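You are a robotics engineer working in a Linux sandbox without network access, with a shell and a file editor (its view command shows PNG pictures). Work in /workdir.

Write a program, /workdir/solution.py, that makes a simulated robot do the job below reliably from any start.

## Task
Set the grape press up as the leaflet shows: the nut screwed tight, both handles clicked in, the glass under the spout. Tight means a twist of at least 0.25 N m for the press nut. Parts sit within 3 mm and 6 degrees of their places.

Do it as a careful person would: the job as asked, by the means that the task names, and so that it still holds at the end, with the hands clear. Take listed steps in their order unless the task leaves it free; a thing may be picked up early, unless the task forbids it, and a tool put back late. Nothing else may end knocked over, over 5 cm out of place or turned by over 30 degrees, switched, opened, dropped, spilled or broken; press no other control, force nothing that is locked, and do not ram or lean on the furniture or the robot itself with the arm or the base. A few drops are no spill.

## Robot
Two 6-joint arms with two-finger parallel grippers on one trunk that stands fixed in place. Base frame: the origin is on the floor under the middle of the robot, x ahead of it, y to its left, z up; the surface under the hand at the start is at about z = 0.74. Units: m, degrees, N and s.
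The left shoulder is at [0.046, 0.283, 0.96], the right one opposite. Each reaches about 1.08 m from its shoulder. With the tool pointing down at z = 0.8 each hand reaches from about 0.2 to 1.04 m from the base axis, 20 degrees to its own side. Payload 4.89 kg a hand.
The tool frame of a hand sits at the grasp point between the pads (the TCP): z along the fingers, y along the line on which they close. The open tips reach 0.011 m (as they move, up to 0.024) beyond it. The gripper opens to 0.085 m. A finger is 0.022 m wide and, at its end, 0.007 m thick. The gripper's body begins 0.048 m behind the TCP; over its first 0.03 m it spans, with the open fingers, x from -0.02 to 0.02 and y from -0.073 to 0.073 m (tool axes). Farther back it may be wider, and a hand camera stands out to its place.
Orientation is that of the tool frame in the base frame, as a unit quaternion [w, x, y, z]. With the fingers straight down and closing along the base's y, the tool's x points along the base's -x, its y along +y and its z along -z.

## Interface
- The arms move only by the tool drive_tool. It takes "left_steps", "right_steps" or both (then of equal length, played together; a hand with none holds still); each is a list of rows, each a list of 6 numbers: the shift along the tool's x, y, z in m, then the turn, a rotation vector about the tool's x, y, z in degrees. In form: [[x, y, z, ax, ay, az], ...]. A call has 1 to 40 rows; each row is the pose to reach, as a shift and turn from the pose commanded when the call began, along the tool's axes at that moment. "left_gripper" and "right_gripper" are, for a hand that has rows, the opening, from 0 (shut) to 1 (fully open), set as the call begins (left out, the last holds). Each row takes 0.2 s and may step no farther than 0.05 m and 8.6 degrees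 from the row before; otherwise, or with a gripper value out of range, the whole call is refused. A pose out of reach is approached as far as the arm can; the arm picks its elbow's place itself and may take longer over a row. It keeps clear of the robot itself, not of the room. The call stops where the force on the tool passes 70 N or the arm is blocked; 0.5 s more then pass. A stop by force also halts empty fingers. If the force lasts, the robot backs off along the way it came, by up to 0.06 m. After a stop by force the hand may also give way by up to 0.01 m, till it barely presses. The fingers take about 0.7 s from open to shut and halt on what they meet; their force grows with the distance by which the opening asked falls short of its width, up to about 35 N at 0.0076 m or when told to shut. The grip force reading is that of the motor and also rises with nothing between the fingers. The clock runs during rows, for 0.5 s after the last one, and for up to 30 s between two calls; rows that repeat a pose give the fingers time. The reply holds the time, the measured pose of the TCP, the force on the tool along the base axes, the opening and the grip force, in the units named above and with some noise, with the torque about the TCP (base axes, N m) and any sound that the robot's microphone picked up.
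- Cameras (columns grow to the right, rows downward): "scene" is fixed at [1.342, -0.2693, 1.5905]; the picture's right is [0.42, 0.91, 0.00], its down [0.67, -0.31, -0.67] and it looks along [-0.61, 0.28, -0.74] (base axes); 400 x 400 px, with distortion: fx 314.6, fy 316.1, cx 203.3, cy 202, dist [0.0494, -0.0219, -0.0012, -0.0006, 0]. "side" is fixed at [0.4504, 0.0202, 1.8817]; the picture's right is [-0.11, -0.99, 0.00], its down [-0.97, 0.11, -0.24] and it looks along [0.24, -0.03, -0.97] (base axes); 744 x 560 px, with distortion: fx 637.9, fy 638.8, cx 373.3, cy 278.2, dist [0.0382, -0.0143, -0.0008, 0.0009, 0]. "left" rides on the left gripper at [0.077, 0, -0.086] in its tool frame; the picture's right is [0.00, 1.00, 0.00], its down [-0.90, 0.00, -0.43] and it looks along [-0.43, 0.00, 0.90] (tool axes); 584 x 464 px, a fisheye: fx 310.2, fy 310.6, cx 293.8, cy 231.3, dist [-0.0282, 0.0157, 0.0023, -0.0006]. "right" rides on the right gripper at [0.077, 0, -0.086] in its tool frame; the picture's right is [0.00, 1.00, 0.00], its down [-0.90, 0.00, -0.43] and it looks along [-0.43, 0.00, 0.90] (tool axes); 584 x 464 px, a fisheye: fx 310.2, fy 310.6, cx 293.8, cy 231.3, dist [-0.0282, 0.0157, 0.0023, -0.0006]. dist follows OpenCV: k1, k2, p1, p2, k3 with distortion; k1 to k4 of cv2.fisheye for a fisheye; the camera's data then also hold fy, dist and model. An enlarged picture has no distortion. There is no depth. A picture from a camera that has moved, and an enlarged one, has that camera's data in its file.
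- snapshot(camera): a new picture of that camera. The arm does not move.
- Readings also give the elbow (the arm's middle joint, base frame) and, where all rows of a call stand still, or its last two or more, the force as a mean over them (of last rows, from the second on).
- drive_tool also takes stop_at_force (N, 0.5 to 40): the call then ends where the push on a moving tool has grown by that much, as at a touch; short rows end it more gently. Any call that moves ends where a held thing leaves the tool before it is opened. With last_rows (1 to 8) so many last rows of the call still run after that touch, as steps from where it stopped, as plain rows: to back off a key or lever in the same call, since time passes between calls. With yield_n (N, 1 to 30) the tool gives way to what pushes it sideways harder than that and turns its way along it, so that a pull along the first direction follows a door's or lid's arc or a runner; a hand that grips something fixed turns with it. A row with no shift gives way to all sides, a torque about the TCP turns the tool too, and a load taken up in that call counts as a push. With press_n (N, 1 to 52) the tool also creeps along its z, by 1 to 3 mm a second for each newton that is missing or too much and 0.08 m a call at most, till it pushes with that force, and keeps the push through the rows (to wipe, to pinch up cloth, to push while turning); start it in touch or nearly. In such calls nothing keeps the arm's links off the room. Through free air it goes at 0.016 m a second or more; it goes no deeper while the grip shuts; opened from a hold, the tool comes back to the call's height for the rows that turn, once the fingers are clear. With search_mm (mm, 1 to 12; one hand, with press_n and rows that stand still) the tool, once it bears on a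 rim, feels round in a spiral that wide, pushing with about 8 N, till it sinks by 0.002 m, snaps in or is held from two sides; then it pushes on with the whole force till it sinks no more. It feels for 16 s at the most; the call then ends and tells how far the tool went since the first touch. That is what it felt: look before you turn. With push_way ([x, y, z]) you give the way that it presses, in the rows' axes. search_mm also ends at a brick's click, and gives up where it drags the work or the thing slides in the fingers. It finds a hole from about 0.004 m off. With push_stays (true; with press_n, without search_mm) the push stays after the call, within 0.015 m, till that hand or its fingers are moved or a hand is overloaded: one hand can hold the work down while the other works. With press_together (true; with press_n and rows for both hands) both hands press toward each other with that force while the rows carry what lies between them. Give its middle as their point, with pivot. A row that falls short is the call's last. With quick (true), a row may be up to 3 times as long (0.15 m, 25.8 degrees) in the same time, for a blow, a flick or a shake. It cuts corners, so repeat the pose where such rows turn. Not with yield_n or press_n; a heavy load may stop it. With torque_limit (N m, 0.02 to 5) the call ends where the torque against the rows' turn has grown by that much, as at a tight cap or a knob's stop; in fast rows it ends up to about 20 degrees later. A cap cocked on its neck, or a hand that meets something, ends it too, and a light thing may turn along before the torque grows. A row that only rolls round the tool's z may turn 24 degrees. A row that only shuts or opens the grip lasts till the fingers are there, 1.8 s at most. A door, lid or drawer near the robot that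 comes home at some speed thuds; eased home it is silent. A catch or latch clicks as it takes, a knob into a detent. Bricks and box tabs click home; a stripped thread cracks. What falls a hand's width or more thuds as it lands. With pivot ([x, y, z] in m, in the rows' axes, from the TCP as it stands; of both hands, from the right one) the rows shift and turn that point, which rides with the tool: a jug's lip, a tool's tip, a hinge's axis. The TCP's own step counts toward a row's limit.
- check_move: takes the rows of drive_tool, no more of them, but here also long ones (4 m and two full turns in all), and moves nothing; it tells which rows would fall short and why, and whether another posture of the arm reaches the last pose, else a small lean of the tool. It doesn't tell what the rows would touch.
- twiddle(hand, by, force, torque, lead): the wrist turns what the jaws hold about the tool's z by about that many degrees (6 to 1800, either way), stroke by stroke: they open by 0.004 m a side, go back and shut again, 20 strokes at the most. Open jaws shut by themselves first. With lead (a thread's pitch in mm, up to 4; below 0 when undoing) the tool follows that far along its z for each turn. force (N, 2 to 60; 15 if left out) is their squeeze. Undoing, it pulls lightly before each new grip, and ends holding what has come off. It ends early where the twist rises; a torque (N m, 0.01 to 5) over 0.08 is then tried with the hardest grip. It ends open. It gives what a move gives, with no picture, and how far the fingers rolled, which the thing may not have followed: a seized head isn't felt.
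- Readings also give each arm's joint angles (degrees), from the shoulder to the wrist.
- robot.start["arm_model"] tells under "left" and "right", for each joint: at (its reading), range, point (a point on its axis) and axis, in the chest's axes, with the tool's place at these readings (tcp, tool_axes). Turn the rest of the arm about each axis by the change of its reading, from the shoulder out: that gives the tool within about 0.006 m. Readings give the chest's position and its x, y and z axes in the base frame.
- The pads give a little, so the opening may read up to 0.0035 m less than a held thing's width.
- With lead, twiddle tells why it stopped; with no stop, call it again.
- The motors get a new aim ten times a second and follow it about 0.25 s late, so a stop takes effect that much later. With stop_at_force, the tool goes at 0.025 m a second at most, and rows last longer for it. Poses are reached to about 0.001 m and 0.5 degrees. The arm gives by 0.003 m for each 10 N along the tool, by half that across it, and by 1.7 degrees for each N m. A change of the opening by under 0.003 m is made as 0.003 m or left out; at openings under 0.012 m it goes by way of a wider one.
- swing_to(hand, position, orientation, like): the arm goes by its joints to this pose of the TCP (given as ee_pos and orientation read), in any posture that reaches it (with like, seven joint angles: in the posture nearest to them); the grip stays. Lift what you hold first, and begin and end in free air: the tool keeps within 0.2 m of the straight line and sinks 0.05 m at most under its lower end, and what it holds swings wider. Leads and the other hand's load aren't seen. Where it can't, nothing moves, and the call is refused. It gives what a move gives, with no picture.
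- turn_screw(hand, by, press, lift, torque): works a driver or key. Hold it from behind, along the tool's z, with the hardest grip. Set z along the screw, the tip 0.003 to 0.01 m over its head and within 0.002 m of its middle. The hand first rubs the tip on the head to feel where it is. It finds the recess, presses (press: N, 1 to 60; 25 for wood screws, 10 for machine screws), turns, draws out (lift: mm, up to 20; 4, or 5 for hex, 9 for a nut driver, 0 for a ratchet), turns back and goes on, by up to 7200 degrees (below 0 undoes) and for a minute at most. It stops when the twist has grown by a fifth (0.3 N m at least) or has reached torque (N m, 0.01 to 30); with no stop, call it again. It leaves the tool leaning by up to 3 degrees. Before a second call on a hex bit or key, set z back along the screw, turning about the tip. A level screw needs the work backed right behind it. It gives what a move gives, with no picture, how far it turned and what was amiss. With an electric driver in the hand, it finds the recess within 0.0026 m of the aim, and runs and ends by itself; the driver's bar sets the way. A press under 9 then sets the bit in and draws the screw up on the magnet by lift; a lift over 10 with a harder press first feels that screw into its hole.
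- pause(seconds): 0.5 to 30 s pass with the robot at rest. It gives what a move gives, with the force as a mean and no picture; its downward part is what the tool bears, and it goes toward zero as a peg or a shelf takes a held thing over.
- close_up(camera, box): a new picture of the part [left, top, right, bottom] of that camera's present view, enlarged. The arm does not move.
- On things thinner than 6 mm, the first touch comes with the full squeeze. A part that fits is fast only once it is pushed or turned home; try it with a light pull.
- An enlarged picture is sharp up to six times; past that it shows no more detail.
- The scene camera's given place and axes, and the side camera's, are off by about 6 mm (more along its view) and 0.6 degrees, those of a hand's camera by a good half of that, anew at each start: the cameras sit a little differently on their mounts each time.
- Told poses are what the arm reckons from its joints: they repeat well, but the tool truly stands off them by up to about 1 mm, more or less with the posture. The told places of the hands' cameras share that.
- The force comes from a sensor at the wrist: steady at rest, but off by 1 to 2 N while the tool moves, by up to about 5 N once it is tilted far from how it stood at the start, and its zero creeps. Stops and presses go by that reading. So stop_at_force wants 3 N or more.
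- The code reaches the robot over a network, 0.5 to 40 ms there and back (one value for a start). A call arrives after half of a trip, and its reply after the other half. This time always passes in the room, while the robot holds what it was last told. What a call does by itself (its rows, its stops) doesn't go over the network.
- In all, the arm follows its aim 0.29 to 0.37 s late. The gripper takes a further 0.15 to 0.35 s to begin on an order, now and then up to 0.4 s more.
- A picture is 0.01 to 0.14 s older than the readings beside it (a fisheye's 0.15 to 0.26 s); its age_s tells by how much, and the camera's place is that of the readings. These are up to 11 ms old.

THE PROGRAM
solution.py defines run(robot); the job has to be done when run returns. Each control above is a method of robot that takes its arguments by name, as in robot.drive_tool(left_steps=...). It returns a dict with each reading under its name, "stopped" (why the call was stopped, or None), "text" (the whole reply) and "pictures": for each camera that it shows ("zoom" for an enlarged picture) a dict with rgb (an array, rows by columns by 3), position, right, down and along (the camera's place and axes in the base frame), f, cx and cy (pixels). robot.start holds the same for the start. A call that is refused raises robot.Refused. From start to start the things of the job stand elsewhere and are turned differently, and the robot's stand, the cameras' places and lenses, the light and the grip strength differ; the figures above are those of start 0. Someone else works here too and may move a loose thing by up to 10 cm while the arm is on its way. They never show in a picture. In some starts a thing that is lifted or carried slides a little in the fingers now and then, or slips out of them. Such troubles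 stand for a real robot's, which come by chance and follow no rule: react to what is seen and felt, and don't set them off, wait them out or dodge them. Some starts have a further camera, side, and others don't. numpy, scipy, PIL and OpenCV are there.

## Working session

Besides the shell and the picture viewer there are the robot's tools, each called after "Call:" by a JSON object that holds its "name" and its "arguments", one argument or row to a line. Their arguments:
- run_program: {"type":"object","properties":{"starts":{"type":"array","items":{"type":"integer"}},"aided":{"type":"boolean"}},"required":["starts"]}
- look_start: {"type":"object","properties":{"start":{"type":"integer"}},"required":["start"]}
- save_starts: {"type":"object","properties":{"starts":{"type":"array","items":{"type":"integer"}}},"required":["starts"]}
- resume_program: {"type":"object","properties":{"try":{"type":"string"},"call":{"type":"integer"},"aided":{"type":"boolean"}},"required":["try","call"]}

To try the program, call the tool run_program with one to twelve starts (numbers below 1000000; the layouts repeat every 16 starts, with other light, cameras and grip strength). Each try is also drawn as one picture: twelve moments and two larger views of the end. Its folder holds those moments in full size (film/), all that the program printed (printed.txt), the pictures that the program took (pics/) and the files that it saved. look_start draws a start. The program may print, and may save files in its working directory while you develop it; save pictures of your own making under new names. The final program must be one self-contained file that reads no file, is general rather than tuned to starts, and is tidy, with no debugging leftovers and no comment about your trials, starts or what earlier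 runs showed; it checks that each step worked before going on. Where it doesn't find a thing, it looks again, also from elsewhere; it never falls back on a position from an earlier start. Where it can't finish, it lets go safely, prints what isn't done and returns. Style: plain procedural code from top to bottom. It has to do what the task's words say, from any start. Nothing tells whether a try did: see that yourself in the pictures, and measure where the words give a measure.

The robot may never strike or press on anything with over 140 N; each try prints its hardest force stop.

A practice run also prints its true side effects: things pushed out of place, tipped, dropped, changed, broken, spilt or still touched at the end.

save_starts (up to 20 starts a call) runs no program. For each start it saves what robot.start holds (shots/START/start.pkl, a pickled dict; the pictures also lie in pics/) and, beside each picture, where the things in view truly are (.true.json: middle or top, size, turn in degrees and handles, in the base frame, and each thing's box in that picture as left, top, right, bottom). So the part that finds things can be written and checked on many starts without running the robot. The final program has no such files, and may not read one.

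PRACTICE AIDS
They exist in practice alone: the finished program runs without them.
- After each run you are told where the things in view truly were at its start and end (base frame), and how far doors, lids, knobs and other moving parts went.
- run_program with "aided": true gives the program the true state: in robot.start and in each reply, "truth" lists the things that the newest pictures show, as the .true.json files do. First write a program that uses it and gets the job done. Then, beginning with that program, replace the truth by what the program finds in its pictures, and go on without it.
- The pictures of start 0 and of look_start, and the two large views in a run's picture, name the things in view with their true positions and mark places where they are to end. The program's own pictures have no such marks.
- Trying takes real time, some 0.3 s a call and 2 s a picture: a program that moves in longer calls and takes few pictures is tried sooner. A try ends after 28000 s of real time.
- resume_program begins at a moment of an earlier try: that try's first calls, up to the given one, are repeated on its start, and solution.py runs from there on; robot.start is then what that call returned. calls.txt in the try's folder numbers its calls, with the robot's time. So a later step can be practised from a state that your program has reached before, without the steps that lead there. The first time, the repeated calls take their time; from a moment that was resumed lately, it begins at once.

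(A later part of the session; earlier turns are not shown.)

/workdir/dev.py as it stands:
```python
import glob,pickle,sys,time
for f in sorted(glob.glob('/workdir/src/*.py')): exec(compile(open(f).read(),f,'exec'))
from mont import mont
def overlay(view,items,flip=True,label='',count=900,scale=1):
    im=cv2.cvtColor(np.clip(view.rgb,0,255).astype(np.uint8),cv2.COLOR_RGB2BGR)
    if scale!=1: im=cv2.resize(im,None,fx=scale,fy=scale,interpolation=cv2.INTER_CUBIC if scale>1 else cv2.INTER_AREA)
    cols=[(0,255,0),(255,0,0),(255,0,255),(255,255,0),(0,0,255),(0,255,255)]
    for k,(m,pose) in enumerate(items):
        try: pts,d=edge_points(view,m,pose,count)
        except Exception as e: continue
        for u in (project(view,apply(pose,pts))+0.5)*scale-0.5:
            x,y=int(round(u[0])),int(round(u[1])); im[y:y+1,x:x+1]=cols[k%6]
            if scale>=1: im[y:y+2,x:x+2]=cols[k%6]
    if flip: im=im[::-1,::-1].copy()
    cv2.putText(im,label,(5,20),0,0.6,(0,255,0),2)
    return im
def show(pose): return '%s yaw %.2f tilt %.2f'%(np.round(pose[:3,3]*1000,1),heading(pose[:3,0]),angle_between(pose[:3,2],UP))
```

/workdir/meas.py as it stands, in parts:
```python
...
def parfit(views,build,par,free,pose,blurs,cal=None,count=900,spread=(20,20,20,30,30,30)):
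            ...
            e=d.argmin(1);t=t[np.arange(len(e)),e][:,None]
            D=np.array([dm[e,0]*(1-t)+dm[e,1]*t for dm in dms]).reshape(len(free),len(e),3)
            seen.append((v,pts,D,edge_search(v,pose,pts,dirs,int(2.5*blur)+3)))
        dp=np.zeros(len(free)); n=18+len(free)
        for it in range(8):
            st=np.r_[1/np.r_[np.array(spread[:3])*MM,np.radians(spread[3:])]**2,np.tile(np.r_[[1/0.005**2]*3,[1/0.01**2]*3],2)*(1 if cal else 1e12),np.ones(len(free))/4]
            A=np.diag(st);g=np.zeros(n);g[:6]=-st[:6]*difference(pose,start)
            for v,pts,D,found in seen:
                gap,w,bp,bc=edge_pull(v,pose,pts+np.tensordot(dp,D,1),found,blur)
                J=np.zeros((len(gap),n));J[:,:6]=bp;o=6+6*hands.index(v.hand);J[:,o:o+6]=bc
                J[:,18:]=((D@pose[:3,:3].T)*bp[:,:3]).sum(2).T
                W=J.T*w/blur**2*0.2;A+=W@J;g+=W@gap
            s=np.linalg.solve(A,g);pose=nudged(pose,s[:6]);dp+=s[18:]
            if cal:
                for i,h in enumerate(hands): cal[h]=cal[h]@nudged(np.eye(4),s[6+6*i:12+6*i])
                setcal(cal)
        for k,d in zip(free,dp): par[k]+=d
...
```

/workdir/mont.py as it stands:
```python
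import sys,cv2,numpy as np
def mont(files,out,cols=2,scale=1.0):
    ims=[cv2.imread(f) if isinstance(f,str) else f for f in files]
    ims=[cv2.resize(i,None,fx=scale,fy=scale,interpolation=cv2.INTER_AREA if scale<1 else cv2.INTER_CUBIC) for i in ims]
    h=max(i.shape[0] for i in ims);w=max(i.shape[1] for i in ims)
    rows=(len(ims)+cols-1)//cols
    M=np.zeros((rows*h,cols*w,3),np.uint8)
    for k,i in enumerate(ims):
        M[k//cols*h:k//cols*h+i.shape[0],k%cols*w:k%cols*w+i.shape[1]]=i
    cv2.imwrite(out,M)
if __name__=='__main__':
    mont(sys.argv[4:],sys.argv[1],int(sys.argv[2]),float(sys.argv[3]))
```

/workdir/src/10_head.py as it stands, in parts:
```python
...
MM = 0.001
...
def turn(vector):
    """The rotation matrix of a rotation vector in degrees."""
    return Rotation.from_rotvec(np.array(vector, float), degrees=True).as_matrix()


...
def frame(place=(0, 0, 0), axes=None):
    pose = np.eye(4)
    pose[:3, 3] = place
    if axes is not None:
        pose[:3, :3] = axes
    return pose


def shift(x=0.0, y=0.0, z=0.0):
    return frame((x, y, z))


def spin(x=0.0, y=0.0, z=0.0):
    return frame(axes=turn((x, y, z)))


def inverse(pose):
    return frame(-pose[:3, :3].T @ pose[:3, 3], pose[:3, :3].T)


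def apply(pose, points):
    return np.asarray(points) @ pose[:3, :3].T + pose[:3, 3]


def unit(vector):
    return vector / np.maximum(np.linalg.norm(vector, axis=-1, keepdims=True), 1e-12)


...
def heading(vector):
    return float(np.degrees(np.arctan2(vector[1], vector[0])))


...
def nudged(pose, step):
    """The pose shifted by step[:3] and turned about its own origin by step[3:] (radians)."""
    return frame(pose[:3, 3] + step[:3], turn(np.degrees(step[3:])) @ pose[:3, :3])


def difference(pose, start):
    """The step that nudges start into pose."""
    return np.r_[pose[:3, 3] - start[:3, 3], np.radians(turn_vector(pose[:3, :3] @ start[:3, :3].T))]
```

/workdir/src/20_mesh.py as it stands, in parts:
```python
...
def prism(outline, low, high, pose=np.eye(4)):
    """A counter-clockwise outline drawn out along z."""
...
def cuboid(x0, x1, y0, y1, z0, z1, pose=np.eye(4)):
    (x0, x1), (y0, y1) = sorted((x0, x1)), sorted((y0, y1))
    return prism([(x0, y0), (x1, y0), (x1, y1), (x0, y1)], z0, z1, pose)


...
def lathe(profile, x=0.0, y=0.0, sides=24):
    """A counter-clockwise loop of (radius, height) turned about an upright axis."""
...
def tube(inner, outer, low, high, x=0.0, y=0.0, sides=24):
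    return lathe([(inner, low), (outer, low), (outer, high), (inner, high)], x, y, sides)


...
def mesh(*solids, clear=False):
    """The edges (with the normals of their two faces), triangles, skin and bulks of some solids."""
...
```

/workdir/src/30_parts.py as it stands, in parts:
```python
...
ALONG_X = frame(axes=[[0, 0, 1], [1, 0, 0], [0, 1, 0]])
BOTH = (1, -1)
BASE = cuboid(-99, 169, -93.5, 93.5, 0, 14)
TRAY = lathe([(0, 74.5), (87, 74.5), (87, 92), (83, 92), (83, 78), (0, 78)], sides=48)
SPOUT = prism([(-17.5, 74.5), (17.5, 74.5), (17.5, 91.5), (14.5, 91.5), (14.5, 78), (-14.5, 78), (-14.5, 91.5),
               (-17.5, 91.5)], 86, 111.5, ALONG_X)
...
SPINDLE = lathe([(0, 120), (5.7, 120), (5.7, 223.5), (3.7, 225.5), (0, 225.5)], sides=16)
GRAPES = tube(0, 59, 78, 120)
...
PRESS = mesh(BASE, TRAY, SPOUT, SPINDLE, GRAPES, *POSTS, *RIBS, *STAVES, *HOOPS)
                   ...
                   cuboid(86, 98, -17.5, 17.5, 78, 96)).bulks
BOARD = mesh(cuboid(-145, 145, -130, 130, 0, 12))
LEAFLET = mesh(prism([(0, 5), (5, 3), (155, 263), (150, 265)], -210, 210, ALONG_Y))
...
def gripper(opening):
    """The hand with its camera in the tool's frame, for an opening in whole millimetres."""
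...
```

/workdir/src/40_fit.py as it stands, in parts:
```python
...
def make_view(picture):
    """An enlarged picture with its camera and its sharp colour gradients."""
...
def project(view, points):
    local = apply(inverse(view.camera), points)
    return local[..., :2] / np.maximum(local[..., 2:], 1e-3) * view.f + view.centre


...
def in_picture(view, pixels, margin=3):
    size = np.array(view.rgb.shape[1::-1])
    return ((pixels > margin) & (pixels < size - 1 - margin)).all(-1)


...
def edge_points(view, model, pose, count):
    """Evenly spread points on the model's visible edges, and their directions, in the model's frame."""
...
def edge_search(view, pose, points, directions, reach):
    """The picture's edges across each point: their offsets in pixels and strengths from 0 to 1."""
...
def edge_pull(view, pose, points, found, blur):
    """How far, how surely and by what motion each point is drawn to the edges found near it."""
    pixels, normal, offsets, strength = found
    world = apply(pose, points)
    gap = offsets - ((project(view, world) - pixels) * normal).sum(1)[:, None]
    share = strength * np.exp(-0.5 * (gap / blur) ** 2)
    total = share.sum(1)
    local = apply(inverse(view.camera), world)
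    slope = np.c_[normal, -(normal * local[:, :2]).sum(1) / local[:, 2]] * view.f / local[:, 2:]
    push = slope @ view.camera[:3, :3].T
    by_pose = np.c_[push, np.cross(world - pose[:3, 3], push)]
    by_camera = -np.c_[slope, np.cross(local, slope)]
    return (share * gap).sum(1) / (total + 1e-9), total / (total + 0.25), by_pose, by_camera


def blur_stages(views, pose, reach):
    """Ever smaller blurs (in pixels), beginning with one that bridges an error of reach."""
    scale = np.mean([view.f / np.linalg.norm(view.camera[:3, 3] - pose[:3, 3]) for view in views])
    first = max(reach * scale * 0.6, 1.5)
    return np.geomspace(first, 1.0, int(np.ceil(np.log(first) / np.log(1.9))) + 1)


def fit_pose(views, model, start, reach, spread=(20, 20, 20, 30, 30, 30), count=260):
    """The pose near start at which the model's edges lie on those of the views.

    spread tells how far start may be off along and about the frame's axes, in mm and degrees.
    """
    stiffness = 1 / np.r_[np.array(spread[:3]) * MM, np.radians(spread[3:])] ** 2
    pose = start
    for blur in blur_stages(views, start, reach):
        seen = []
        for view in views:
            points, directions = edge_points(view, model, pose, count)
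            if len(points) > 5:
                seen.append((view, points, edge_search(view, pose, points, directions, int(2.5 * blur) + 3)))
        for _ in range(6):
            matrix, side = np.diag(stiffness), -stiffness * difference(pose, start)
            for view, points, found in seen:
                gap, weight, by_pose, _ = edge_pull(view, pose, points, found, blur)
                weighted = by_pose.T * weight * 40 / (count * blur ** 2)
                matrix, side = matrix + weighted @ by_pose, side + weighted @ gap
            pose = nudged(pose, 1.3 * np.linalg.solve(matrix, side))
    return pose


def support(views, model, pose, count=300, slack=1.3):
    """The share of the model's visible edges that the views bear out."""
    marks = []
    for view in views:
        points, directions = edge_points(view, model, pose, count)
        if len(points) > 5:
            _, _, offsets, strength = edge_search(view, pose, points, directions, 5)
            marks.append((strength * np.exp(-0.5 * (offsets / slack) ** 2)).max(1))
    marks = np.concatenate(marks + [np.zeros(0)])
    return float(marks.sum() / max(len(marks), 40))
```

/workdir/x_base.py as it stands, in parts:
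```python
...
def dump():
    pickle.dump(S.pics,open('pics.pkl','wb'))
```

```bash
cd /workdir
python - <<'EOF'
s=open('src/40_fit.py').read()
a=s.index('def fit_pose');b=s.index('def support')
s=s[:a]+'''def fit_pose(views, model, start, reach, spread=(20, 20, 20, 30, 30, 30), count=260, calibrate=False):
    """The pose near start at which the model's edges lie on those of the views.

    spread tells how far start may be off along and about the frame's axes, in mm and degrees.
    With calibrate, the views' camera is moved on its mount as well.
    """
    spread = np.r_[spread, (8, 8, 8, 1, 1, 1) if calibrate else np.full(6, 1e-4)]
    stiffness = 1 / (spread * np.tile([MM] * 3 + [np.radians(1)] * 3, 2)) ** 2
    pose = start
    for blur in blur_stages(views, start, reach):
        seen = []
        for view in views:
            points, directions = edge_points(view, model, pose, count)
            if len(points) > 5:
                seen.append((view, points, edge_search(view, pose, points, directions, int(2.5 * blur) + 3)))
        for _ in range(6):
            matrix, side = np.diag(stiffness), -stiffness * np.r_[difference(pose, start), np.zeros(6)]
            for view, points, found in seen:
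                gap, weight, slopes = edge_pull(view, pose, points, found, blur)
                weighted = slopes.T * weight * 40 / (260 * blur ** 2)
                matrix, side = matrix + weighted @ slopes, side + weighted @ gap
            step = 1.3 * np.linalg.solve(matrix, side)
            pose = nudged(pose, step[:6])
            for view in views if calibrate else ():
                view.camera = view.camera @ nudged(np.eye(4), step[6:])
    return pose


'''+s[b:]
s=s.replace("return (share * gap).sum(1) / (total + 1e-9), total / (total + 0.25), by_pose, by_camera","return (share * gap).sum(1) / (total + 1e-9), total / (total + 0.25), np.c_[by_pose, by_camera]")
open('src/40_fit.py','w').write(s)
s=open('meas.py').read()
s=s.replace("gap,w,bp,bc=edge_pull(v,pose,pts+np.tensordot(dp,D,1),found,blur)","gap,w,bp=edge_pull(v,pose,pts+np.tensordot(dp,D,1),found,blur);bp,bc=bp[:,:6],bp[:,6:]")
open('meas.py','w').write(s)
EOF
cat > rec.py <<'EOF'
from dev import *
np.set_printoptions(suppress=True,linewidth=200)
def load(s,cal=None,names=None):
    P=pickle.load(open(glob.glob(f'/workdir/runs/0[01][09]_start{s}/pics.pkl')[0],'rb'));V=[]
    for p in P:
        if names and p['name'] not in names: continue
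        v=make_view(p);v.name=p['name'];v.hand=p['hand'];v.truth=p['truth'];v.mount=p['mount']
        v.tool=frame(p['tool'][:3,3],v.camera[:3,:3]@v.mount[:3,:3].T);v.camera=v.tool@v.mount
        if cal: v.camera=v.camera@cal[s,v.hand][0]
        v.screens=apply(v.tool,gripper(85).screens);V.append(v)
    return V
def true_press(v):
    t=[t for t in v.truth if t['name']=='grape press'][0]
    return frame([*t['centre'][:2],0.74],turn((0,0,t['yaw'])))@shift(-0.035)
K=[1e3,1e3,1e3,57.3,57.3,57.3]
EOF
cat > c1.py <<'EOF'
from rec import *
ROUGH=mesh(BASE,TRAY,SPOUT,SPINDLE,GRAPES,tube(58,66,78,146,sides=48))
cal={}
for s in range(16):
    V=load(s,names=['press'])
    for h in('right','left'):
        vs=[v for v in V if v.hand==h];T=true_press(vs[-1]);vs=[v for v in vs if np.allclose(true_press(v),T)]
        t=time.time()
        q=T@shift(0.004,-0.003)@spin(z=2)
        q=fit_pose(vs,ROUGH,q,0.014,(20,20,1,.1,.1,5),500,True)
        q=fit_pose(vs,PRESS,q,0.002,(20,20,1,.1,.1,5),1200,True)
        c=inverse(vs[0].tool@vs[0].mount)@vs[0].camera;cal[s,h]=(c,q)
        print(s,h,len(vs),(difference(c,np.eye(4))*K).round(1),(difference(q,T)*K).round(1),np.round([support([v],PRESS,q,800) for v in vs],2),'%.1f'%(time.time()-t),flush=True)
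pickle.dump(cal,open('cal.pkl','wb'))
EOF
python c1.py
```

```text
0 right 6 [-5.  -2.7 -3.7 -0.2  0.1  0. ] [ 0.5 -0.1  0.2 -0.  -0.   0. ] [0.63 0.55 0.64 0.61 0.59 0.65] 0.3
0 left 6 [ 2.1 -3.3  8.3 -0.3 -0.1  0.4] [ 0.2 -0.1 -0.3  0.  -0.  -0.3] [0.66 0.59 0.66 0.58 0.64 0.69] 0.3
1 right 6 [ 6.7 -0.1  2.2  0.1  0.2  0.4] [ 1.1 -0.4  0.5  0.  -0.2 -0.3] [0.67 0.57 0.66 0.67 0.59 0.64] 0.3
1 left 6 [ 1.2 -0.  -1.5 -0.3 -0.5  0.4] [ 0.2 -0.4  0.4  0.1 -0.1 -0.3] [0.65 0.62 0.68 0.59 0.64 0.68] 0.3
2 right 6 [-0.2  2.1 -2.3 -0.4 -0.2  0.1] [-0.3 -0.9  0.3 -0.1  0.   0. ] [0.64 0.57 0.65 0.65 0.58 0.65] 0.3
2 left 6 [-0.1 -2.  -0.1 -0.2 -0.3 -0.1] [-0.3 -0.5 -0.2 -0.1  0.   0.2] [0.66 0.56 0.67 0.67 0.58 0.63] 0.2
3 right 6 [ 1.1  0.5 11.3 -0.1 -0.4  0.3] [ 1.3  1.1 -0.1  0.1 -0.2 -0.3] [0.66 0.62 0.68 0.6  0.62 0.68] 0.3
3 left 6 [-1.3  4.  -0.9  0.3  0.1 -0.3] [ 0.  -0.2  0.  -0.   0.1  0.2] [0.59 0.59 0.62 0.65 0.56 0.68] 0.3
4 right 6 [ 3.2  1.6 -2.3 -0.2  0.5  0. ] [ 0.4  0.2 -0.4  0.1 -0.   0.2] [0.57 0.6  0.61 0.62 0.6  0.58] 0.2
4 left 6 [ 0.1  5.9 -2.2 -0.3 -0.2 -0. ] [ 0.2 -0.2  0.1 -0.   0.   0.1] [0.68 0.59 0.62 0.6  0.65 0.68] 0.3
5 right 5 [ 1.8  5.1 -1.7 -0.  -0.2 -0. ] [-0.  -1.4 -0.9  0.  -0.   0.3] [0.61 0.64 0.65 0.55 0.71] 0.2
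5 left 6 [ 0.5  5.2 -1.6  0.4  0.2  0.1] [-0.7 -0.9  1.2 -0.1  0.   0.3] [0.59 0.56 0.59 0.64 0.57 0.63] 0.3
6 right 6 [ 0.8  2.2 -2.8 -0.1  0.7 -0.2] [-0.3 -0.3 -0.6 -0.1 -0.1  0.5] [0.63 0.58 0.61 0.59 0.58 0.58] 0.3
6 left 6 [-1.9  1.   0.2  0.3 -0.  -0.6] [-0.4 -0.6  0.1  0.1  0.   0.2] [0.68 0.66 0.65 0.65 0.57 0.67] 0.3
7 right 6 [-4.3  1.2  2.5 -0.3 -0.3  0.2] [ 0.4 -0.8  0.3 -0.  -0.1  0.3] [0.65 0.58 0.67 0.66 0.6  0.65] 0.3
7 left 6 [-1.  -3.6  0.4 -0.2  0.6 -0.1] [-0.  -0.8  0.4  0.1 -0.1  0.2] [0.65 0.6  0.63 0.55 0.61 0.59] 0.3
8 right 6 [-1.   0.7 -3.4  0.   0.2  0. ] [-0.   0.1  0.1  0.  -0.  -0.2] [0.67 0.59 0.7  0.6  0.61 0.68] 0.3
8 left 6 [ 0.6  3.8 -3.7  0.   0.4 -0.1] [ 0.1 -1.1  0.4 -0.  -0.  -0.3] [0.63 0.53 0.6  0.63 0.55 0.61] 0.3
9 right 6 [ 4.  -3.1 -1.7 -0.1  0.1  0.2] [ 1.  -0.2  0.4  0.  -0.1 -0.2] [0.63 0.6  0.62 0.64 0.57 0.6 ] 0.3
9 left 6 [ 0.5 -0.6 -4.9  0.3  0.2 -0.4] [-0.3  0.1  0.1  0.   0.   0.2] [0.68 0.6  0.66 0.6  0.65 0.71] 0.3
10 right 5 [ 0.8 -1.7 -0.6 -0.1  0.1  0.1] [-0.2  0.3 -0.8 -0.1 -0.  -0.4] [0.65 0.67 0.65 0.57 0.72] 0.2
10 left 6 [-4.   3.4  0.9  0.   0.4  0.2] [-0.2  0.   0.3 -0.1  0.1 -0.4] [0.74 0.67 0.6  0.62 0.7  0.72] 0.2
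11 right 2 [ 4.7 -0.3  5.7 -0.1 -0.6  1.1] [ 8.  -0.5  0.  -0.  -0.  -1.7] [0.23 0.66] 0.1
11 left 6 [-0.4 -4.9  2.9 -0.3  0.1  0.5] [ 0.7 -0.4 -1.6 -0.2 -0.  -0.8] [0.64 0.47 0.65 0.64 0.48 0.65] 0.2
12 right 6 [ 1.8  1.   4.2  0.1 -0.1 -0.1] [ 0.1 -0.6  0.3 -0.1 -0.   0.1] [0.65 0.58 0.67 0.52 0.63 0.64] 0.3
12 left 6 [ 5.3  0.8 -2.1  0.5  0.  -0.1] [-0.6 -0.  -0.2  0.   0.   0.1] [0.65 0.63 0.61 0.64 0.58 0.62] 0.3
13 right 6 [-2.   0.3 -1.6 -0.  -0.   0.2] [ 0.6  0.4 -0.1  0.1 -0.1 -0.2] [0.7  0.64 0.68 0.62 0.6  0.66] 0.3
13 left 6 [-2.7  0.4 -1.   0.1 -0.  -0.1] [ 0.8 -0.   0.5 -0.   0.   0.4] [0.61 0.61 0.66 0.66 0.59 0.69] 0.3
14 right 6 [ 1.3  0.2  4.  -0.2 -0.1  0.2] [ 0.3 -0.4 -0.1  0.  -0.1 -0.2] [0.64 0.61 0.69 0.67 0.58 0.64] 0.3
14 left 6 [-0.4  1.4 -2.1  0.1  0.1 -0.5] [ 0.8 -0.1 -0.1  0.  -0.2  0.2] [0.66 0.64 0.68 0.55 0.64 0.66] 0.3
15 right 6 [-0.7  2.5  0.   0.2 -0.1 -0.1] [-0.1 -0.2  0.  -0.  -0.  -0.1] [0.63 0.62 0.69 0.67 0.59 0.68] 0.3
15 left 6 [-2.5  1.5  2.3 -0.1  0.1  0. ] [-0.2 -0.1 -0.1  0.   0.   0.1] [0.67 0.6  0.68 0.69 0.6  0.7 ] 0.2
```

```bash
cd /workdir && cat > pfit.py <<'EOF'
from rec import *
import inspect
def defaults(f): return {k:float(v.default) for k,v in inspect.signature(f).parameters.items()}
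def groupfit(groups,build,par,free,blurs,spread,camfree,count=1500,prior=2.0):
    """groups: list of Record(views,pose). Joint fit of shared parameters."""
    par=dict(par);n=len(free)
    for blur in blurs:
        m=build(**par);dms=np.array([(build(**{**par,k:par[k]+0.01}).ends-m.ends)/0.01 for k in free])
        a=m.ends[:,0];b=m.ends[:,1]-a;L=(b*b).sum(1)+1e-18
        for g in groups:
            g.seen=[];g.start=getattr(g,'start',g.pose)
            for v in g.views:
                pts,dirs=edge_points(v,m,g.pose,count)
                if len(pts)<5: continue
                from scipy.spatial import cKDTree
                e=np.zeros(len(pts),int);tt=np.zeros(len(pts))
                for i0 in range(0,len(pts),200):
                    p=pts[i0:i0+200].astype(np.float32)
                    t=np.clip((p@b.T-(a*b).sum(1))/L,0,1)
                    d=(p*p).sum(1)[:,None].astype(float)*0+((a[None]+t[...,None]*b[None]-pts[i0:i0+200,None])**2).sum(2)-1e-12*np.abs(dirs[i0:i0+200]@unit(b).T)
                    e[i0:i0+200]=d.argmin(1);tt[i0:i0+200]=t[np.arange(len(p)),d.argmin(1)]
                D=dms[:,e,0]*(1-tt[:,None])+dms[:,e,1]*tt[:,None]
                g.seen.append((v,pts,D.astype(np.float32),edge_search(v,g.pose,pts,dirs,int(2.5*blur)+3)))
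        dp=np.zeros(n)
        for it in range(6):
            S=np.eye(n)/prior**2;r=np.zeros(n)
            for g in groups:
                st=1/(np.r_[spread,(8,8,8,1,1,1) if camfree else [1e-4]*6]*np.tile([MM]*3+[np.radians(1)]*3,2))**2
                A=np.diag(np.r_[st,np.zeros(n)]);s=np.zeros(12+n);s[:6]=-st[:6]*difference(g.pose,g.start)
                for v,pts,D,found in g.seen:
                    gap,w,J=edge_pull(v,g.pose,pts+np.tensordot(dp,D,1),found,blur)
                    J=np.c_[J,((D@g.pose[:3,:3].T)*J[:,:3]).sum(2).T];W=J.T*w/blur**2*0.15;A+=W@J;s+=W@gap
                Ai=np.linalg.inv(A[:12,:12]);g.sol=(Ai,A[:12,12:],s[:12])
                S+=A[12:,12:]-A[12:,:12]@Ai@A[:12,12:];r+=s[12:]-A[12:,:12]@Ai@s[:12]
            d=np.linalg.solve(S,r);dp+=d
            for g in groups:
                Ai,B,s=g.sol;st=Ai@(s-B@d);g.pose=nudged(g.pose,st[:6])
                if camfree:
                    for v in g.views: v.camera=v.camera@nudged(np.eye(4),st[6:])
        for k,d in zip(free,dp): par[k]+=d
        for g in groups: g.seen=None
        m=build(**par)
        print(blur,{k:round(float(par[k]),2) for k in free},'support %.3f'%np.mean([support(g.views,m,g.pose,600) for g in groups]),flush=True)
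    return par
EOF
cat > c2.py <<'EOF'
from pfit import *
def press(bx0=-99,bx1=169,by=93.5,bz=14,bz0=0,ri=58,ro=66,swi=6.5,sw=6.5,top=146,tr=87,tri=83,tz0=74.5,tz1=92,sx=111.5,sy=17.5,syi=14.5,sz0=74.5,sz1=91.5,sf=78,p0=86,p1=90,p2=94,p3=98,py=10.5,pyo=17.5,pz=96,spr=5.7,spz=225.5,spc=223.5,spt=3.7,rib=48,rw=3,rz=146,h0=126,h1=136,h2=90,h3=100,hr=66.8,ax=134.5,a0=25.5,a1=29.5,az=18):
    s=[cuboid(bx0,bx1,-by,by,bz0,bz)]
    s+=[prism([(ri,-swi),(ro,-sw),(ro,sw),(ri,swi)],78,top,spin(z=15*k)) for k in range(24)]
    s+=[cuboid(rib,58,-rw,rw,120,rz,spin(z=180*k)) for k in range(2)]
    s+=[lathe([(0,tz0),(tr,tz0),(tr,tz1),(tri,tz1),(tri,78),(0,78)],sides=48),lathe([(0,120),(spr,120),(spr,spc),(spt,spz),(0,spz)],sides=16),tube(0,59,78,120)]
    s+=[tube(66,hr,h0,h1,sides=48),tube(66,hr,h2,h3,sides=48)]
    s+=[prism([(-sy,sz0),(sy,sz0),(sy,sz1),(syi,sz1),(syi,sf),(-syi,sf),(-syi,sz1),(-sy,sz1)],86,sx,ALONG_X)]
    s+=[cuboid(a,b,k*py,k*pyo,78,pz) for a,b in((p0,p1),(p2,p3)) for k in(1,-1)]
    return mesh(*s)
if __name__=='__main__':
    cal=pickle.load(open('cal.pkl','rb'));G=[]
    for s in (0,1,2,3,4,6,8,12):
        V=load(s,cal,names=['press'])
        for h in('right','left'):
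            g=Record(views=[v for v in V if v.hand==h],pose=cal[s,h][1].copy());g.start=frame([*g.pose[:2,3],0.74],turn((0,0,heading(g.pose[:3,0]))));G.append(g)
    d=defaults(press);free=[k for k in d if k not in('ax','a0','a1','az')]
    d=groupfit(G,press,d,free,[2,1.5,1.2,1],(20,20,0.6,.1,.1,5),True,1500)
    print(np.round([g.pose[2,3]*1000 for g in G],1))
    m=press(**d);mont([overlay(G[0].views[i],[(m,G[0].pose)],count=2500,scale=1.5) for i in (2,3)],'v/a.png',2)
    pickle.dump(d,open('c2.pkl','wb'))
EOF
time python c2.py
```

```text
2 {'bx0': -97.17, 'bx1': 165.96, 'by': 91.94, 'bz': 14.54, 'bz0': 0.31, 'ri': 57.35, 'ro': 64.75, 'swi': 6.47, 'sw': 6.24, 'top': 144.81, 'tr': 85.6, 'tri': 81.66, 'tz0': 75.81, 'tz1': 91.85, 'sx': 109.96, 'sy': 17.1, 'syi': 15.69, 'sz0': 74.67, 'sz1': 91.63, 'sf': 77.71, 'p0': 85.19, 'p1': 89.02, 'p2': 93.28, 'p3': 96.79, 'py': 10.56, 'pyo': 17.6, 'pz': 95.66, 'spr': 5.67, 'spz': 222.67, 'spc': 219.61, 'spt': 4.69, 'rib': 47.3, 'rw': 2.71, 'rz': 144.85, 'h0': 124.81, 'h1': 135.64, 'h2': 89.15, 'h3': 100.35, 'hr': 65.89} support 0.651
1.5 {'bx0': -97.36, 'bx1': 166.07, 'by': 91.8, 'bz': 14.63, 'bz0': 0.18, 'ri': 57.37, 'ro': 64.69, 'swi': 6.32, 'sw': 6.24, 'top': 144.83, 'tr': 85.56, 'tri': 81.56, 'tz0': 75.73, 'tz1': 91.85, 'sx': 109.91, 'sy': 17.36, 'syi': 15.4, 'sz0': 74.54, 'sz1': 91.67, 'sf': 78.04, 'p0': 85.29, 'p1': 89.03, 'p2': 93.23, 'p3': 96.79, 'py': 10.52, 'pyo': 17.55, 'pz': 95.7, 'spr': 5.77, 'spz': 223.35, 'spc': 218.86, 'spt': 4.37, 'rib': 47.43, 'rw': 2.76, 'rz': 144.88, 'h0': 124.79, 'h1': 135.77, 'h2': 89.22, 'h3': 100.44, 'hr': 65.88} support 0.662
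1.2 {'bx0': -97.77, 'bx1': 166.44, 'by': 91.49, 'bz': 14.03, 'bz0': -0.67, 'ri': 57.31, 'ro': 64.65, 'swi': 6.28, 'sw': 6.27, 'top': 144.71, 'tr': 85.53, 'tri': 81.51, 'tz0': 75.64, 'tz1': 91.8, 'sx': 109.85, 'sy': 17.49, 'syi': 15.13, 'sz0': 74.51, 'sz1': 91.74, 'sf': 78.24, 'p0': 85.3, 'p1': 89.05, 'p2': 93.18, 'p3': 96.75, 'py': 10.53, 'pyo': 17.58, 'pz': 95.57, 'spr': 5.82, 'spz': 223.23, 'spc': 218.65, 'spt': 4.3, 'rib': 47.36, 'rw': 2.77, 'rz': 144.8, 'h0': 124.72, 'h1': 135.81, 'h2': 89.19, 'h3': 100.49, 'hr': 65.89} support 0.676
1 {'bx0': -97.93, 'bx1': 166.66, 'by': 91.33, 'bz': 13.61, 'bz0': -1.04, 'ri': 57.26, 'ro': 64.64, 'swi': 6.27, 'sw': 6.28, 'top': 144.61, 'tr': 85.52, 'tri': 81.49, 'tz0': 75.56, 'tz1': 91.75, 'sx': 109.84, 'sy': 17.53, 'syi': 14.99, 'sz0': 74.46, 'sz1': 91.67, 'sf': 78.32, 'p0': 85.32, 'p1': 89.03, 'p2': 93.15, 'p3': 96.74, 'py': 10.51, 'pyo': 17.6, 'pz': 95.48, 'spr': 5.84, 'spz': 223.18, 'spc': 218.69, 'spt': 4.25, 'rib': 47.33, 'rw': 2.81, 'rz': 144.68, 'h0': 124.68, 'h1': 135.83, 'h2': 89.16, 'h3': 100.53, 'hr': 65.91} support 0.680
[740.7 740.4 741.  740.8 740.9 740.3 740.5 740.7 739.9 740.6 739.9 740.7 740.9 741.  740.8 740.1]
real	0m43.113s
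user	1m8.662s
sys	0m5.178s
```

View /workdir/v/a.png

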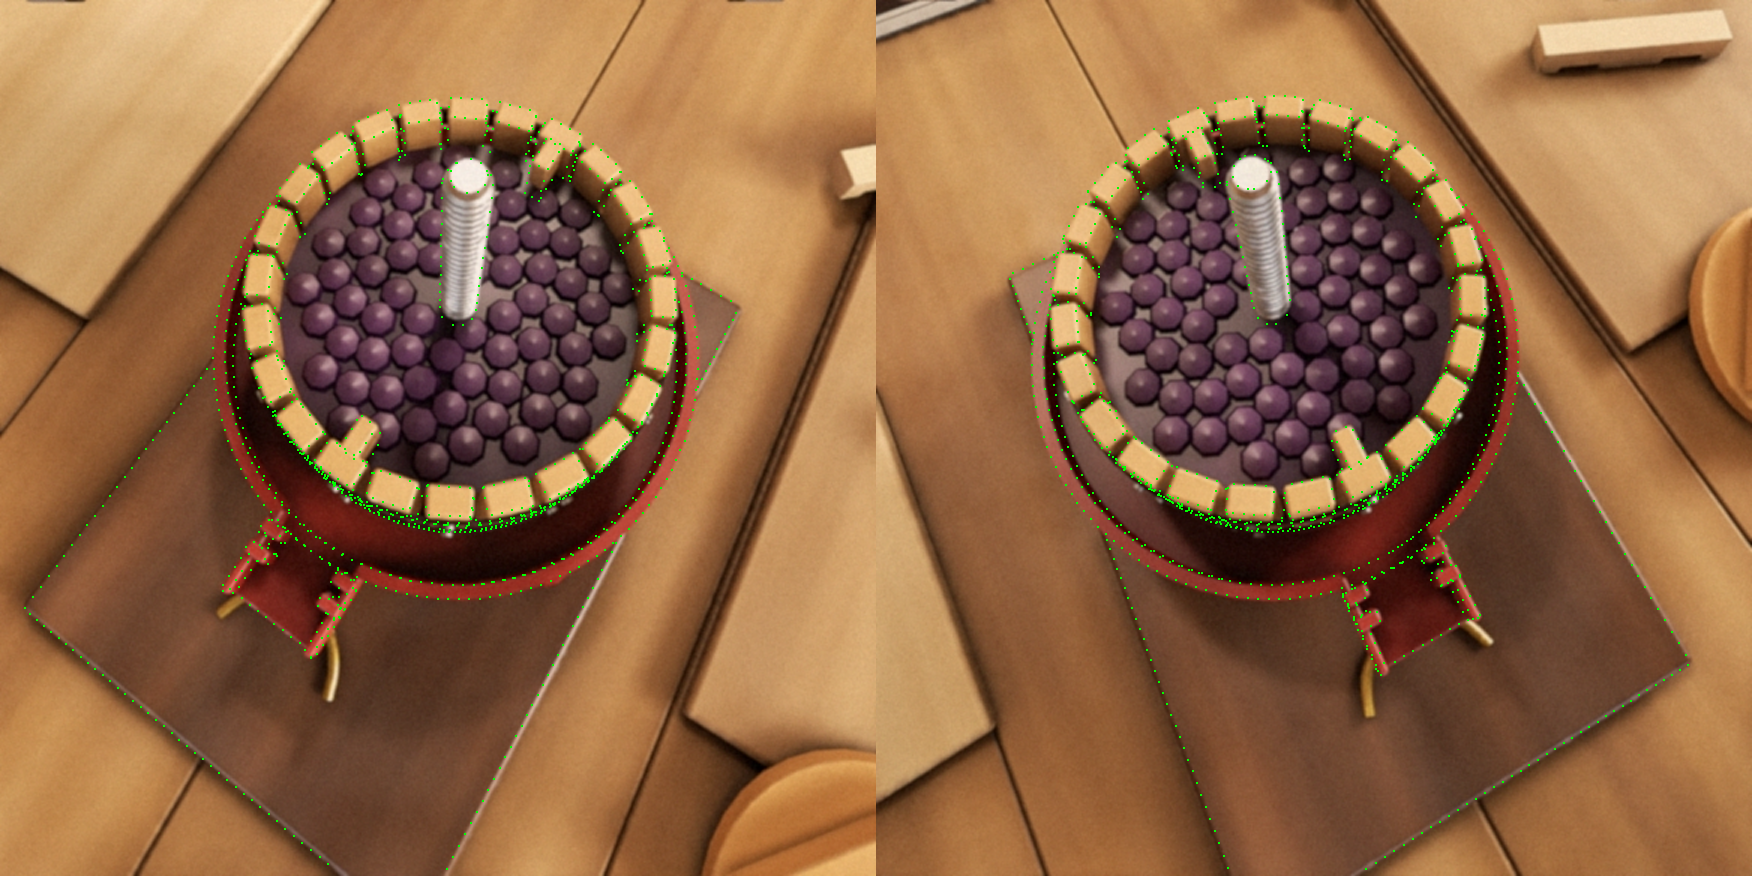

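```bash
cd /workdir && cat > c3.py <<'EOF'
from c2 import *
import c2
cal=pickle.load(open('cal.pkl','rb'));G=[]
def press2(ri=58,ro=66,sw=6.4,top=146,tr=87,tri=83,tz0=75,tz1=92,sx=111.5,sy=17.5,syi=15,sz0=74.5,sz1=92,sf=78,p0=86,p1=90,p2=94,p3=98,py=10.5,pz=96,spr=5.8,spz=225.5,spc=221.5,spt=4.3,rib=48,rw=3,h0=126,h1=136,h2=90,h3=100,hr=66.8):
    s=[cuboid(ri,ro,-sw,sw,78,top,spin(z=15*k)) for k in range(24)]
    s+=[cuboid(rib,58,-rw,rw,120,top,spin(z=180*k)) for k in range(2)]
    s+=[lathe([(0,tz0),(tr,tz0),(tr,tz1),(tri,tz1),(tri,78),(0,78)],sides=48),lathe([(0,120),(spr,120),(spr,spc),(spt,spz),(0,spz)],sides=16),tube(0,59,78,120)]
    s+=[tube(66,hr,h0,h1,sides=48),tube(66,hr,h2,h3,sides=48)]
    s+=[prism([(-sy,sz0),(sy,sz0),(sy,sz1),(syi,sz1),(syi,sf),(-syi,sf),(-syi,sz1),(-sy,sz1)],86,sx,ALONG_X)]
    s+=[cuboid(a,b,k*py,k*sy,78,pz) for a,b in((p0,p1),(p2,p3)) for k in(1,-1)]
    return mesh(*s)
for s in (0,1,2,3,4,6,7,8,9,12,13,14):
    V=load(s,cal)
    for h in('right','left'):
        q=cal[s,h][1].copy()
        g=Record(views=[v for v in V if v.hand==h and in_picture(v,project(v,apply(q,[0,0,.12])),-40)],pose=q);g.start=frame([*g.pose[:2,3],0.74],turn((0,0,heading(g.pose[:3,0]))));G.append(g)
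    for v in V: v.rgb=v.rgb[:,:,:1] if s else v.rgb
print([len(g.views) for g in G])
d=defaults(press2);free=list(d)
d=groupfit(G,press2,d,free,[2,1.5,1.2,1,1],(20,20,0.6,.1,.1,5),True,1200)
print(np.round([g.pose[2,3]*1000 for g in G],1))
print(np.round(np.mean([difference(inverse(g.views[0].tool@g.views[0].mount)@g.views[0].camera,np.eye(4))*K for g in G],0),2))
print(np.round(np.mean([difference(g.pose,true_press(g.views[1]))*K for g in G],0),2),np.round(np.mean([(inverse(true_press(g.views[1]))@g.pose)[:3,3]*1000 for g in G],0),2))
EOF
time python c3.py
```

```text
[9, 9, 9, 9, 8, 8, 7, 9, 8, 9, 7, 9, 9, 8, 8, 8, 8, 9, 9, 9, 8, 9, 8, 9]
2 {'ri': 58.05, 'ro': 65.64, 'sw': 6.47, 'top': 145.41, 'tr': 86.73, 'tri': 82.76, 'tz0': 75.43, 'tz1': 91.72, 'sx': 111.5, 'sy': 17.61, 'syi': 15.9, 'sz0': 74.51, 'sz1': 91.54, 'sf': 77.22, 'p0': 86.47, 'p1': 90.31, 'p2': 94.47, 'p3': 98.05, 'py': 10.74, 'pz': 95.63, 'spr': 5.75, 'spz': 224.99, 'spc': 220.69, 'spt': 4.54, 'rib': 48.0, 'rw': 2.84, 'h0': 124.99, 'h1': 135.61, 'h2': 88.78, 'h3': 99.61, 'hr': 66.63} support 0.659
1.5 {'ri': 58.11, 'ro': 65.65, 'sw': 6.41, 'top': 145.48, 'tr': 86.79, 'tri': 82.73, 'tz0': 75.39, 'tz1': 91.75, 'sx': 111.54, 'sy': 17.71, 'syi': 15.67, 'sz0': 74.37, 'sz1': 91.61, 'sf': 77.38, 'p0': 86.54, 'p1': 90.32, 'p2': 94.54, 'p3': 98.16, 'py': 10.68, 'pz': 95.72, 'spr': 5.84, 'spz': 225.23, 'spc': 221.03, 'spt': 4.4, 'rib': 48.05, 'rw': 2.86, 'h0': 124.8, 'h1': 135.71, 'h2': 88.63, 'h3': 99.67, 'hr': 66.57} support 0.665
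1.2 {'ri': 58.11, 'ro': 65.69, 'sw': 6.4, 'top': 145.49, 'tr': 86.84, 'tri': 82.75, 'tz0': 75.38, 'tz1': 91.78, 'sx': 111.66, 'sy': 17.75, 'syi': 15.41, 'sz0': 74.32, 'sz1': 91.84, 'sf': 77.52, 'p0': 86.57, 'p1': 90.39, 'p2': 94.61, 'p3': 98.23, 'py': 10.72, 'pz': 95.78, 'spr': 5.92, 'spz': 225.35, 'spc': 220.75, 'spt': 4.35, 'rib': 48.12, 'rw': 2.89, 'h0': 124.61, 'h1': 135.75, 'h2': 88.4, 'h3': 99.66, 'hr': 66.43} support 0.662
1 {'ri': 58.11, 'ro': 65.72, 'sw': 6.4, 'top': 145.44, 'tr': 86.87, 'tri': 82.78, 'tz0': 75.3, 'tz1': 91.74, 'sx': 111.68, 'sy': 17.82, 'syi': 15.25, 'sz0': 74.3, 'sz1': 91.71, 'sf': 78.02, 'p0': 86.65, 'p1': 90.44, 'p2': 94.64, 'p3': 98.28, 'py': 10.71, 'pz': 95.73, 'spr': 5.95, 'spz': 225.35, 'spc': 220.69, 'spt': 4.32, 'rib': 48.13, 'rw': 2.92, 'h0': 124.36, 'h1': 135.61, 'h2': 88.1, 'h3': 99.52, 'hr': 66.27} support 0.657
1 {'ri': 58.12, 'ro': 65.72, 'sw': 6.4, 'top': 145.47, 'tr': 86.88, 'tri': 82.79, 'tz0': 75.33, 'tz1': 91.77, 'sx': 111.66, 'sy': 17.83, 'syi': 15.22, 'sz0': 74.33, 'sz1': 91.75, 'sf': 78.28, 'p0': 86.66, 'p1': 90.47, 'p2': 94.64, 'p3': 98.29, 'py': 10.7, 'pz': 95.73, 'spr': 5.95, 'spz': 225.39, 'spc': 220.78, 'spt': 4.33, 'rib': 48.11, 'rw': 2.91, 'h0': 124.33, 'h1': 135.6, 'h2': 88.06, 'h3': 99.5, 'hr': 66.22} support 0.656
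[740.5 740.2 740.7 740.6 740.5 740.  740.1 740.4 739.9 740.3 740.1 740.3 740.6 740.5 740.6 740.7 740.6 740.2 740.5 739.9 740.4 740.7 740.1 740.1]
[ 0.21  0.23  0.49 -0.05  0.08  0.  ]
[ 0.19 -0.21  0.35  0.01 -0.03  0.03] [-0.11  0.16  0.35]
real	1m9.488s
user	1m59.939s
sys	0m2.164s
```

```bash
cd /workdir && python - <<'EOF'
s=open('src/30_parts.py').read()
a=s.index('BASE = ');b=s.index('BOARD = mesh')
s=s[:a]+'''BASE = cuboid(-100, 170, -95, 95, 0, 14)
TRAY = lathe([(0, 75.5), (86.9, 75.5), (86.9, 92), (82.8, 92), (82.8, 78.3), (0, 78.3)], sides=48)
SPOUT = prism([(-17.8, 74.6), (17.8, 74.6), (17.8, 92), (15.1, 92), (15.1, 78.3), (-15.1, 78.3), (-15.1, 92),
               (-17.8, 92)], 86, 111.7, ALONG_X)
POSTS = [cuboid(x, x + 3.8, 10.7 * side, 17.8 * side, 78, 96) for x in (86.6, 94.6) for side in BOTH]
RIBS = [cuboid(48 * side, 58 * side, -2.9, 2.9, 120, 145.8) for side in BOTH]
SPINDLE = lathe([(0, 120), (5.95, 120), (5.95, 221), (4.3, 225.7), (0, 225.7)], sides=16)
GRAPES = tube(0, 59, 78, 120)
BASKET = tube(58, 66, 78, 146, sides=48)
STAVES = [cuboid(58.1, 65.7, -6.4, 6.4, 78, 145.8, spin(z=15 * k)) for k in range(24)]
HOOPS = [tube(65.9, 66.5, low, low + 11.5, sides=48) for low in (88.3, 124.4)]

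TABLE = mesh(cuboid(-2000, 2000, -2000, 2000, -200, 0))
PRESS = mesh(BASE, TRAY, SPOUT, SPINDLE, GRAPES, BASKET, *RIBS, *POSTS, tube(0, 80, 14, 76))
FINE_PRESS = mesh(TRAY, SPOUT, SPINDLE, GRAPES, *RIBS, *POSTS, *STAVES, *HOOPS)
'''+s[b:]
open('src/30_parts.py','w').write(s)
s=open('c1.py').read()
s=s.replace("q=fit_pose(vs,PRESS,q,0.002","q=fit_pose(vs,FINE_PRESS,q,0.002").replace("support([v],PRESS","support([v],FINE_PRESS")
s=s.replace("        t=time.time()\n","        t=time.time()\n        if len(vs)<3: continue\n").replace("pickle.dump(cal","cal[11,'right']=(np.eye(4),None)\npickle.dump(cal")
open('c1.py','w').write(s)
EOF
python c1.py | cut -c1-130; python - <<'EOF'
from rec import *
ims=[]
for s in range(16):
    P=pickle.load(open(glob.glob(f'/workdir/runs/0[01][09]_start{s}/pics.pkl')[0],'rb'))
    ims+=[cv2.cvtColor(P[i]['rgb'][::-1,::-1].copy(),cv2.COLOR_RGB2BGR) for i in(24,11)]
mont(ims,'v/a.png',8,0.42)
EOF
```

```text
0 right 6 [-4.4 -2.4 -3.1 -0.1 -0.   0. ] [ 0.5 -0.2  0.4 -0.1 -0.1 -0.1] [0.63 0.62 0.64 0.64 0.61 0.64] 0.3
0 left 6 [ 1.6 -2.8  8.9 -0.1  0.   0.3] [ 0.2 -0.1 -0.  -0.  -0.  -0.2] [0.68 0.64 0.67 0.63 0.65 0.68] 0.3
1 right 6 [6.7 0.1 2.9 0.1 0.3 0.3] [ 0.9 -0.2  0.6  0.1 -0.1 -0.3] [0.7  0.63 0.68 0.68 0.63 0.66] 0.3
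1 left 6 [ 1.2 -0.1 -0.8 -0.3 -0.5  0.4] [ 0.3 -0.5  0.4  0.1 -0.1 -0.3] [0.71 0.68 0.7  0.64 0.67 0.71] 0.3
2 right 6 [-0.1  2.3 -1.7 -0.4 -0.2  0. ] [-0.4 -0.7  0.4 -0.   0.   0.1] [0.64 0.63 0.65 0.65 0.58 0.66] 0.3
2 left 6 [-0.  -2.1  0.5 -0.1 -0.3 -0. ] [-0.4 -0.1 -0.1  0.1  0.1  0.2] [0.66 0.64 0.69 0.68 0.63 0.72] 0.3
3 right 6 [ 0.5  1.  11.9  0.  -0.2  0.2] [ 1.   1.3  0.   0.2 -0.1 -0.1] [0.68 0.66 0.7  0.66 0.63 0.68] 0.3
3 left 6 [-1.   4.5 -0.3  0.4  0.  -0.2] [ 0.3  0.   0.2  0.1 -0.   0.1] [0.64 0.63 0.65 0.64 0.65 0.69] 0.3
4 right 6 [ 4.   1.  -1.7 -0.3  0.4  0.1] [ 0.3  0.2 -0.3  0.1 -0.  -0. ] [0.63 0.62 0.67 0.67 0.61 0.64] 0.2
4 left 6 [-0.1  5.4 -1.6 -0.3 -0.1 -0. ] [ 0.2 -0.2  0.2  0.  -0.   0.1] [0.71 0.65 0.65 0.67 0.65 0.69] 0.2
5 right 5 [ 2.4  4.6 -1.3 -0.1 -0.3 -0. ] [-0.2 -1.4 -0.8 -0.   0.1  0.2] [0.65 0.66 0.67 0.62 0.7 ] 0.2
5 left 6 [ 0.3  4.  -1.2  0.2  0.3  0.1] [-0.5 -0.7  1.   0.   0.   0.3] [0.63 0.59 0.63 0.65 0.63 0.66] 0.3
6 right 6 [ 2.5  2.8 -2.   0.1  0.3  0.1] [-0.4 -0.1 -0.3  0.   0.1 -0.1] [0.68 0.6  0.66 0.62 0.61 0.63] 0.2
6 left 6 [-2.2  0.3  0.6  0.1  0.  -0.6] [-0.4 -0.5  0.2  0.1  0.   0.2] [0.7  0.68 0.7  0.68 0.59 0.68] 0.2
7 right 6 [-4.2  1.3  3.  -0.2 -0.3  0.2] [ 0.4 -0.7  0.5 -0.  -0.   0.2] [0.62 0.63 0.66 0.67 0.65 0.64] 0.3
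7 left 6 [-0.4 -4.6  0.8 -0.4  0.5 -0.1] [-0.1 -0.8  0.5  0.  -0.   0.2] [0.6  0.62 0.59 0.59 0.64 0.61] 0.3
8 right 6 [-0.7  1.1 -2.9  0.1  0.2  0.1] [-0.1  0.1  0.5 -0.   0.  -0.3] [0.69 0.67 0.69 0.66 0.66 0.68] 0.2
8 left 6 [ 0.5  4.6 -3.   0.2  0.4  0.1] [ 0.1 -1.1  0.6 -0.1 -0.  -0.5] [0.65 0.58 0.58 0.61 0.59 0.62] 0.3
9 right 6 [ 4.2 -3.8 -1.3 -0.2  0.   0.1] [ 0.9 -0.1  0.4  0.  -0.1 -0.1] [0.64 0.61 0.65 0.65 0.58 0.62] 0.3
9 left 6 [ 0.3 -1.5 -4.5  0.1  0.2 -0.4] [-0.2  0.2  0.1  0.1 -0.   0.2] [0.67 0.65 0.67 0.62 0.68 0.69] 0.2
10 right 5 [ 0.6 -1.5 -0.1 -0.1  0.1  0.1] [-0.2  0.5 -0.6  0.   0.  -0.4] [0.7  0.68 0.69 0.64 0.72] 0.2
10 left 6 [-3.4  2.6  1.4 -0.1  0.2  0.3] [ 0.1  0.5  0.2  0.  -0.  -0.5] [0.71 0.7  0.66 0.63 0.69 0.75] 0.2
11 left 6 [ 0.2 -4.5  3.1 -0.2 -0.1  0.6] [ 0.7 -0.  -1.  -0.1  0.1 -0.9] [0.69 0.46 0.62 0.69 0.55 0.69] 0.2
12 right 6 [ 1.6  0.8  4.8  0.1 -0.1 -0.1] [-0.  -0.2  0.3  0.   0.   0.2] [0.63 0.65 0.65 0.59 0.63 0.65] 0.3
12 left 6 [ 5.1 -0.2 -1.3  0.4  0.1 -0. ] [-0.7 -0.1 -0.1  0.   0.1  0.1] [0.67 0.65 0.66 0.63 0.64 0.66] 0.3
13 right 6 [-2.5  0.6 -1.1  0.   0.1  0.1] [ 0.5  0.4  0.1  0.1 -0.  -0.1] [0.69 0.65 0.68 0.66 0.65 0.66] 0.2
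13 left 6 [-2.6  0.5 -0.3  0.2 -0.1  0.1] [ 1.   0.1  0.5  0.  -0.1  0.2] [0.66 0.64 0.67 0.68 0.67 0.7 ] 0.2
14 right 6 [ 1.3 -0.5  4.5 -0.3 -0.1  0.1] [ 0.1 -0.3 -0.1  0.  -0.  -0.1] [0.68 0.64 0.67 0.65 0.62 0.67] 0.2
14 left 6 [-0.   1.1 -1.6  0.1  0.  -0.5] [ 0.6  0.1 -0.1  0.1 -0.1  0.2] [0.68 0.7  0.68 0.6  0.66 0.7 ] 0.2
15 right 6 [-0.6  2.5  0.5  0.2 -0.1 -0.1] [-0.5 -0.2  0.2  0.   0.1 -0.1] [0.65 0.65 0.71 0.67 0.64 0.64] 0.2
15 left 6 [-2.8  1.1  2.6 -0.2  0.2  0.1] [-0.1 -0.   0.   0.   0.  -0. ] [0.68 0.65 0.69 0.67 0.67 0.72] 0.3
```

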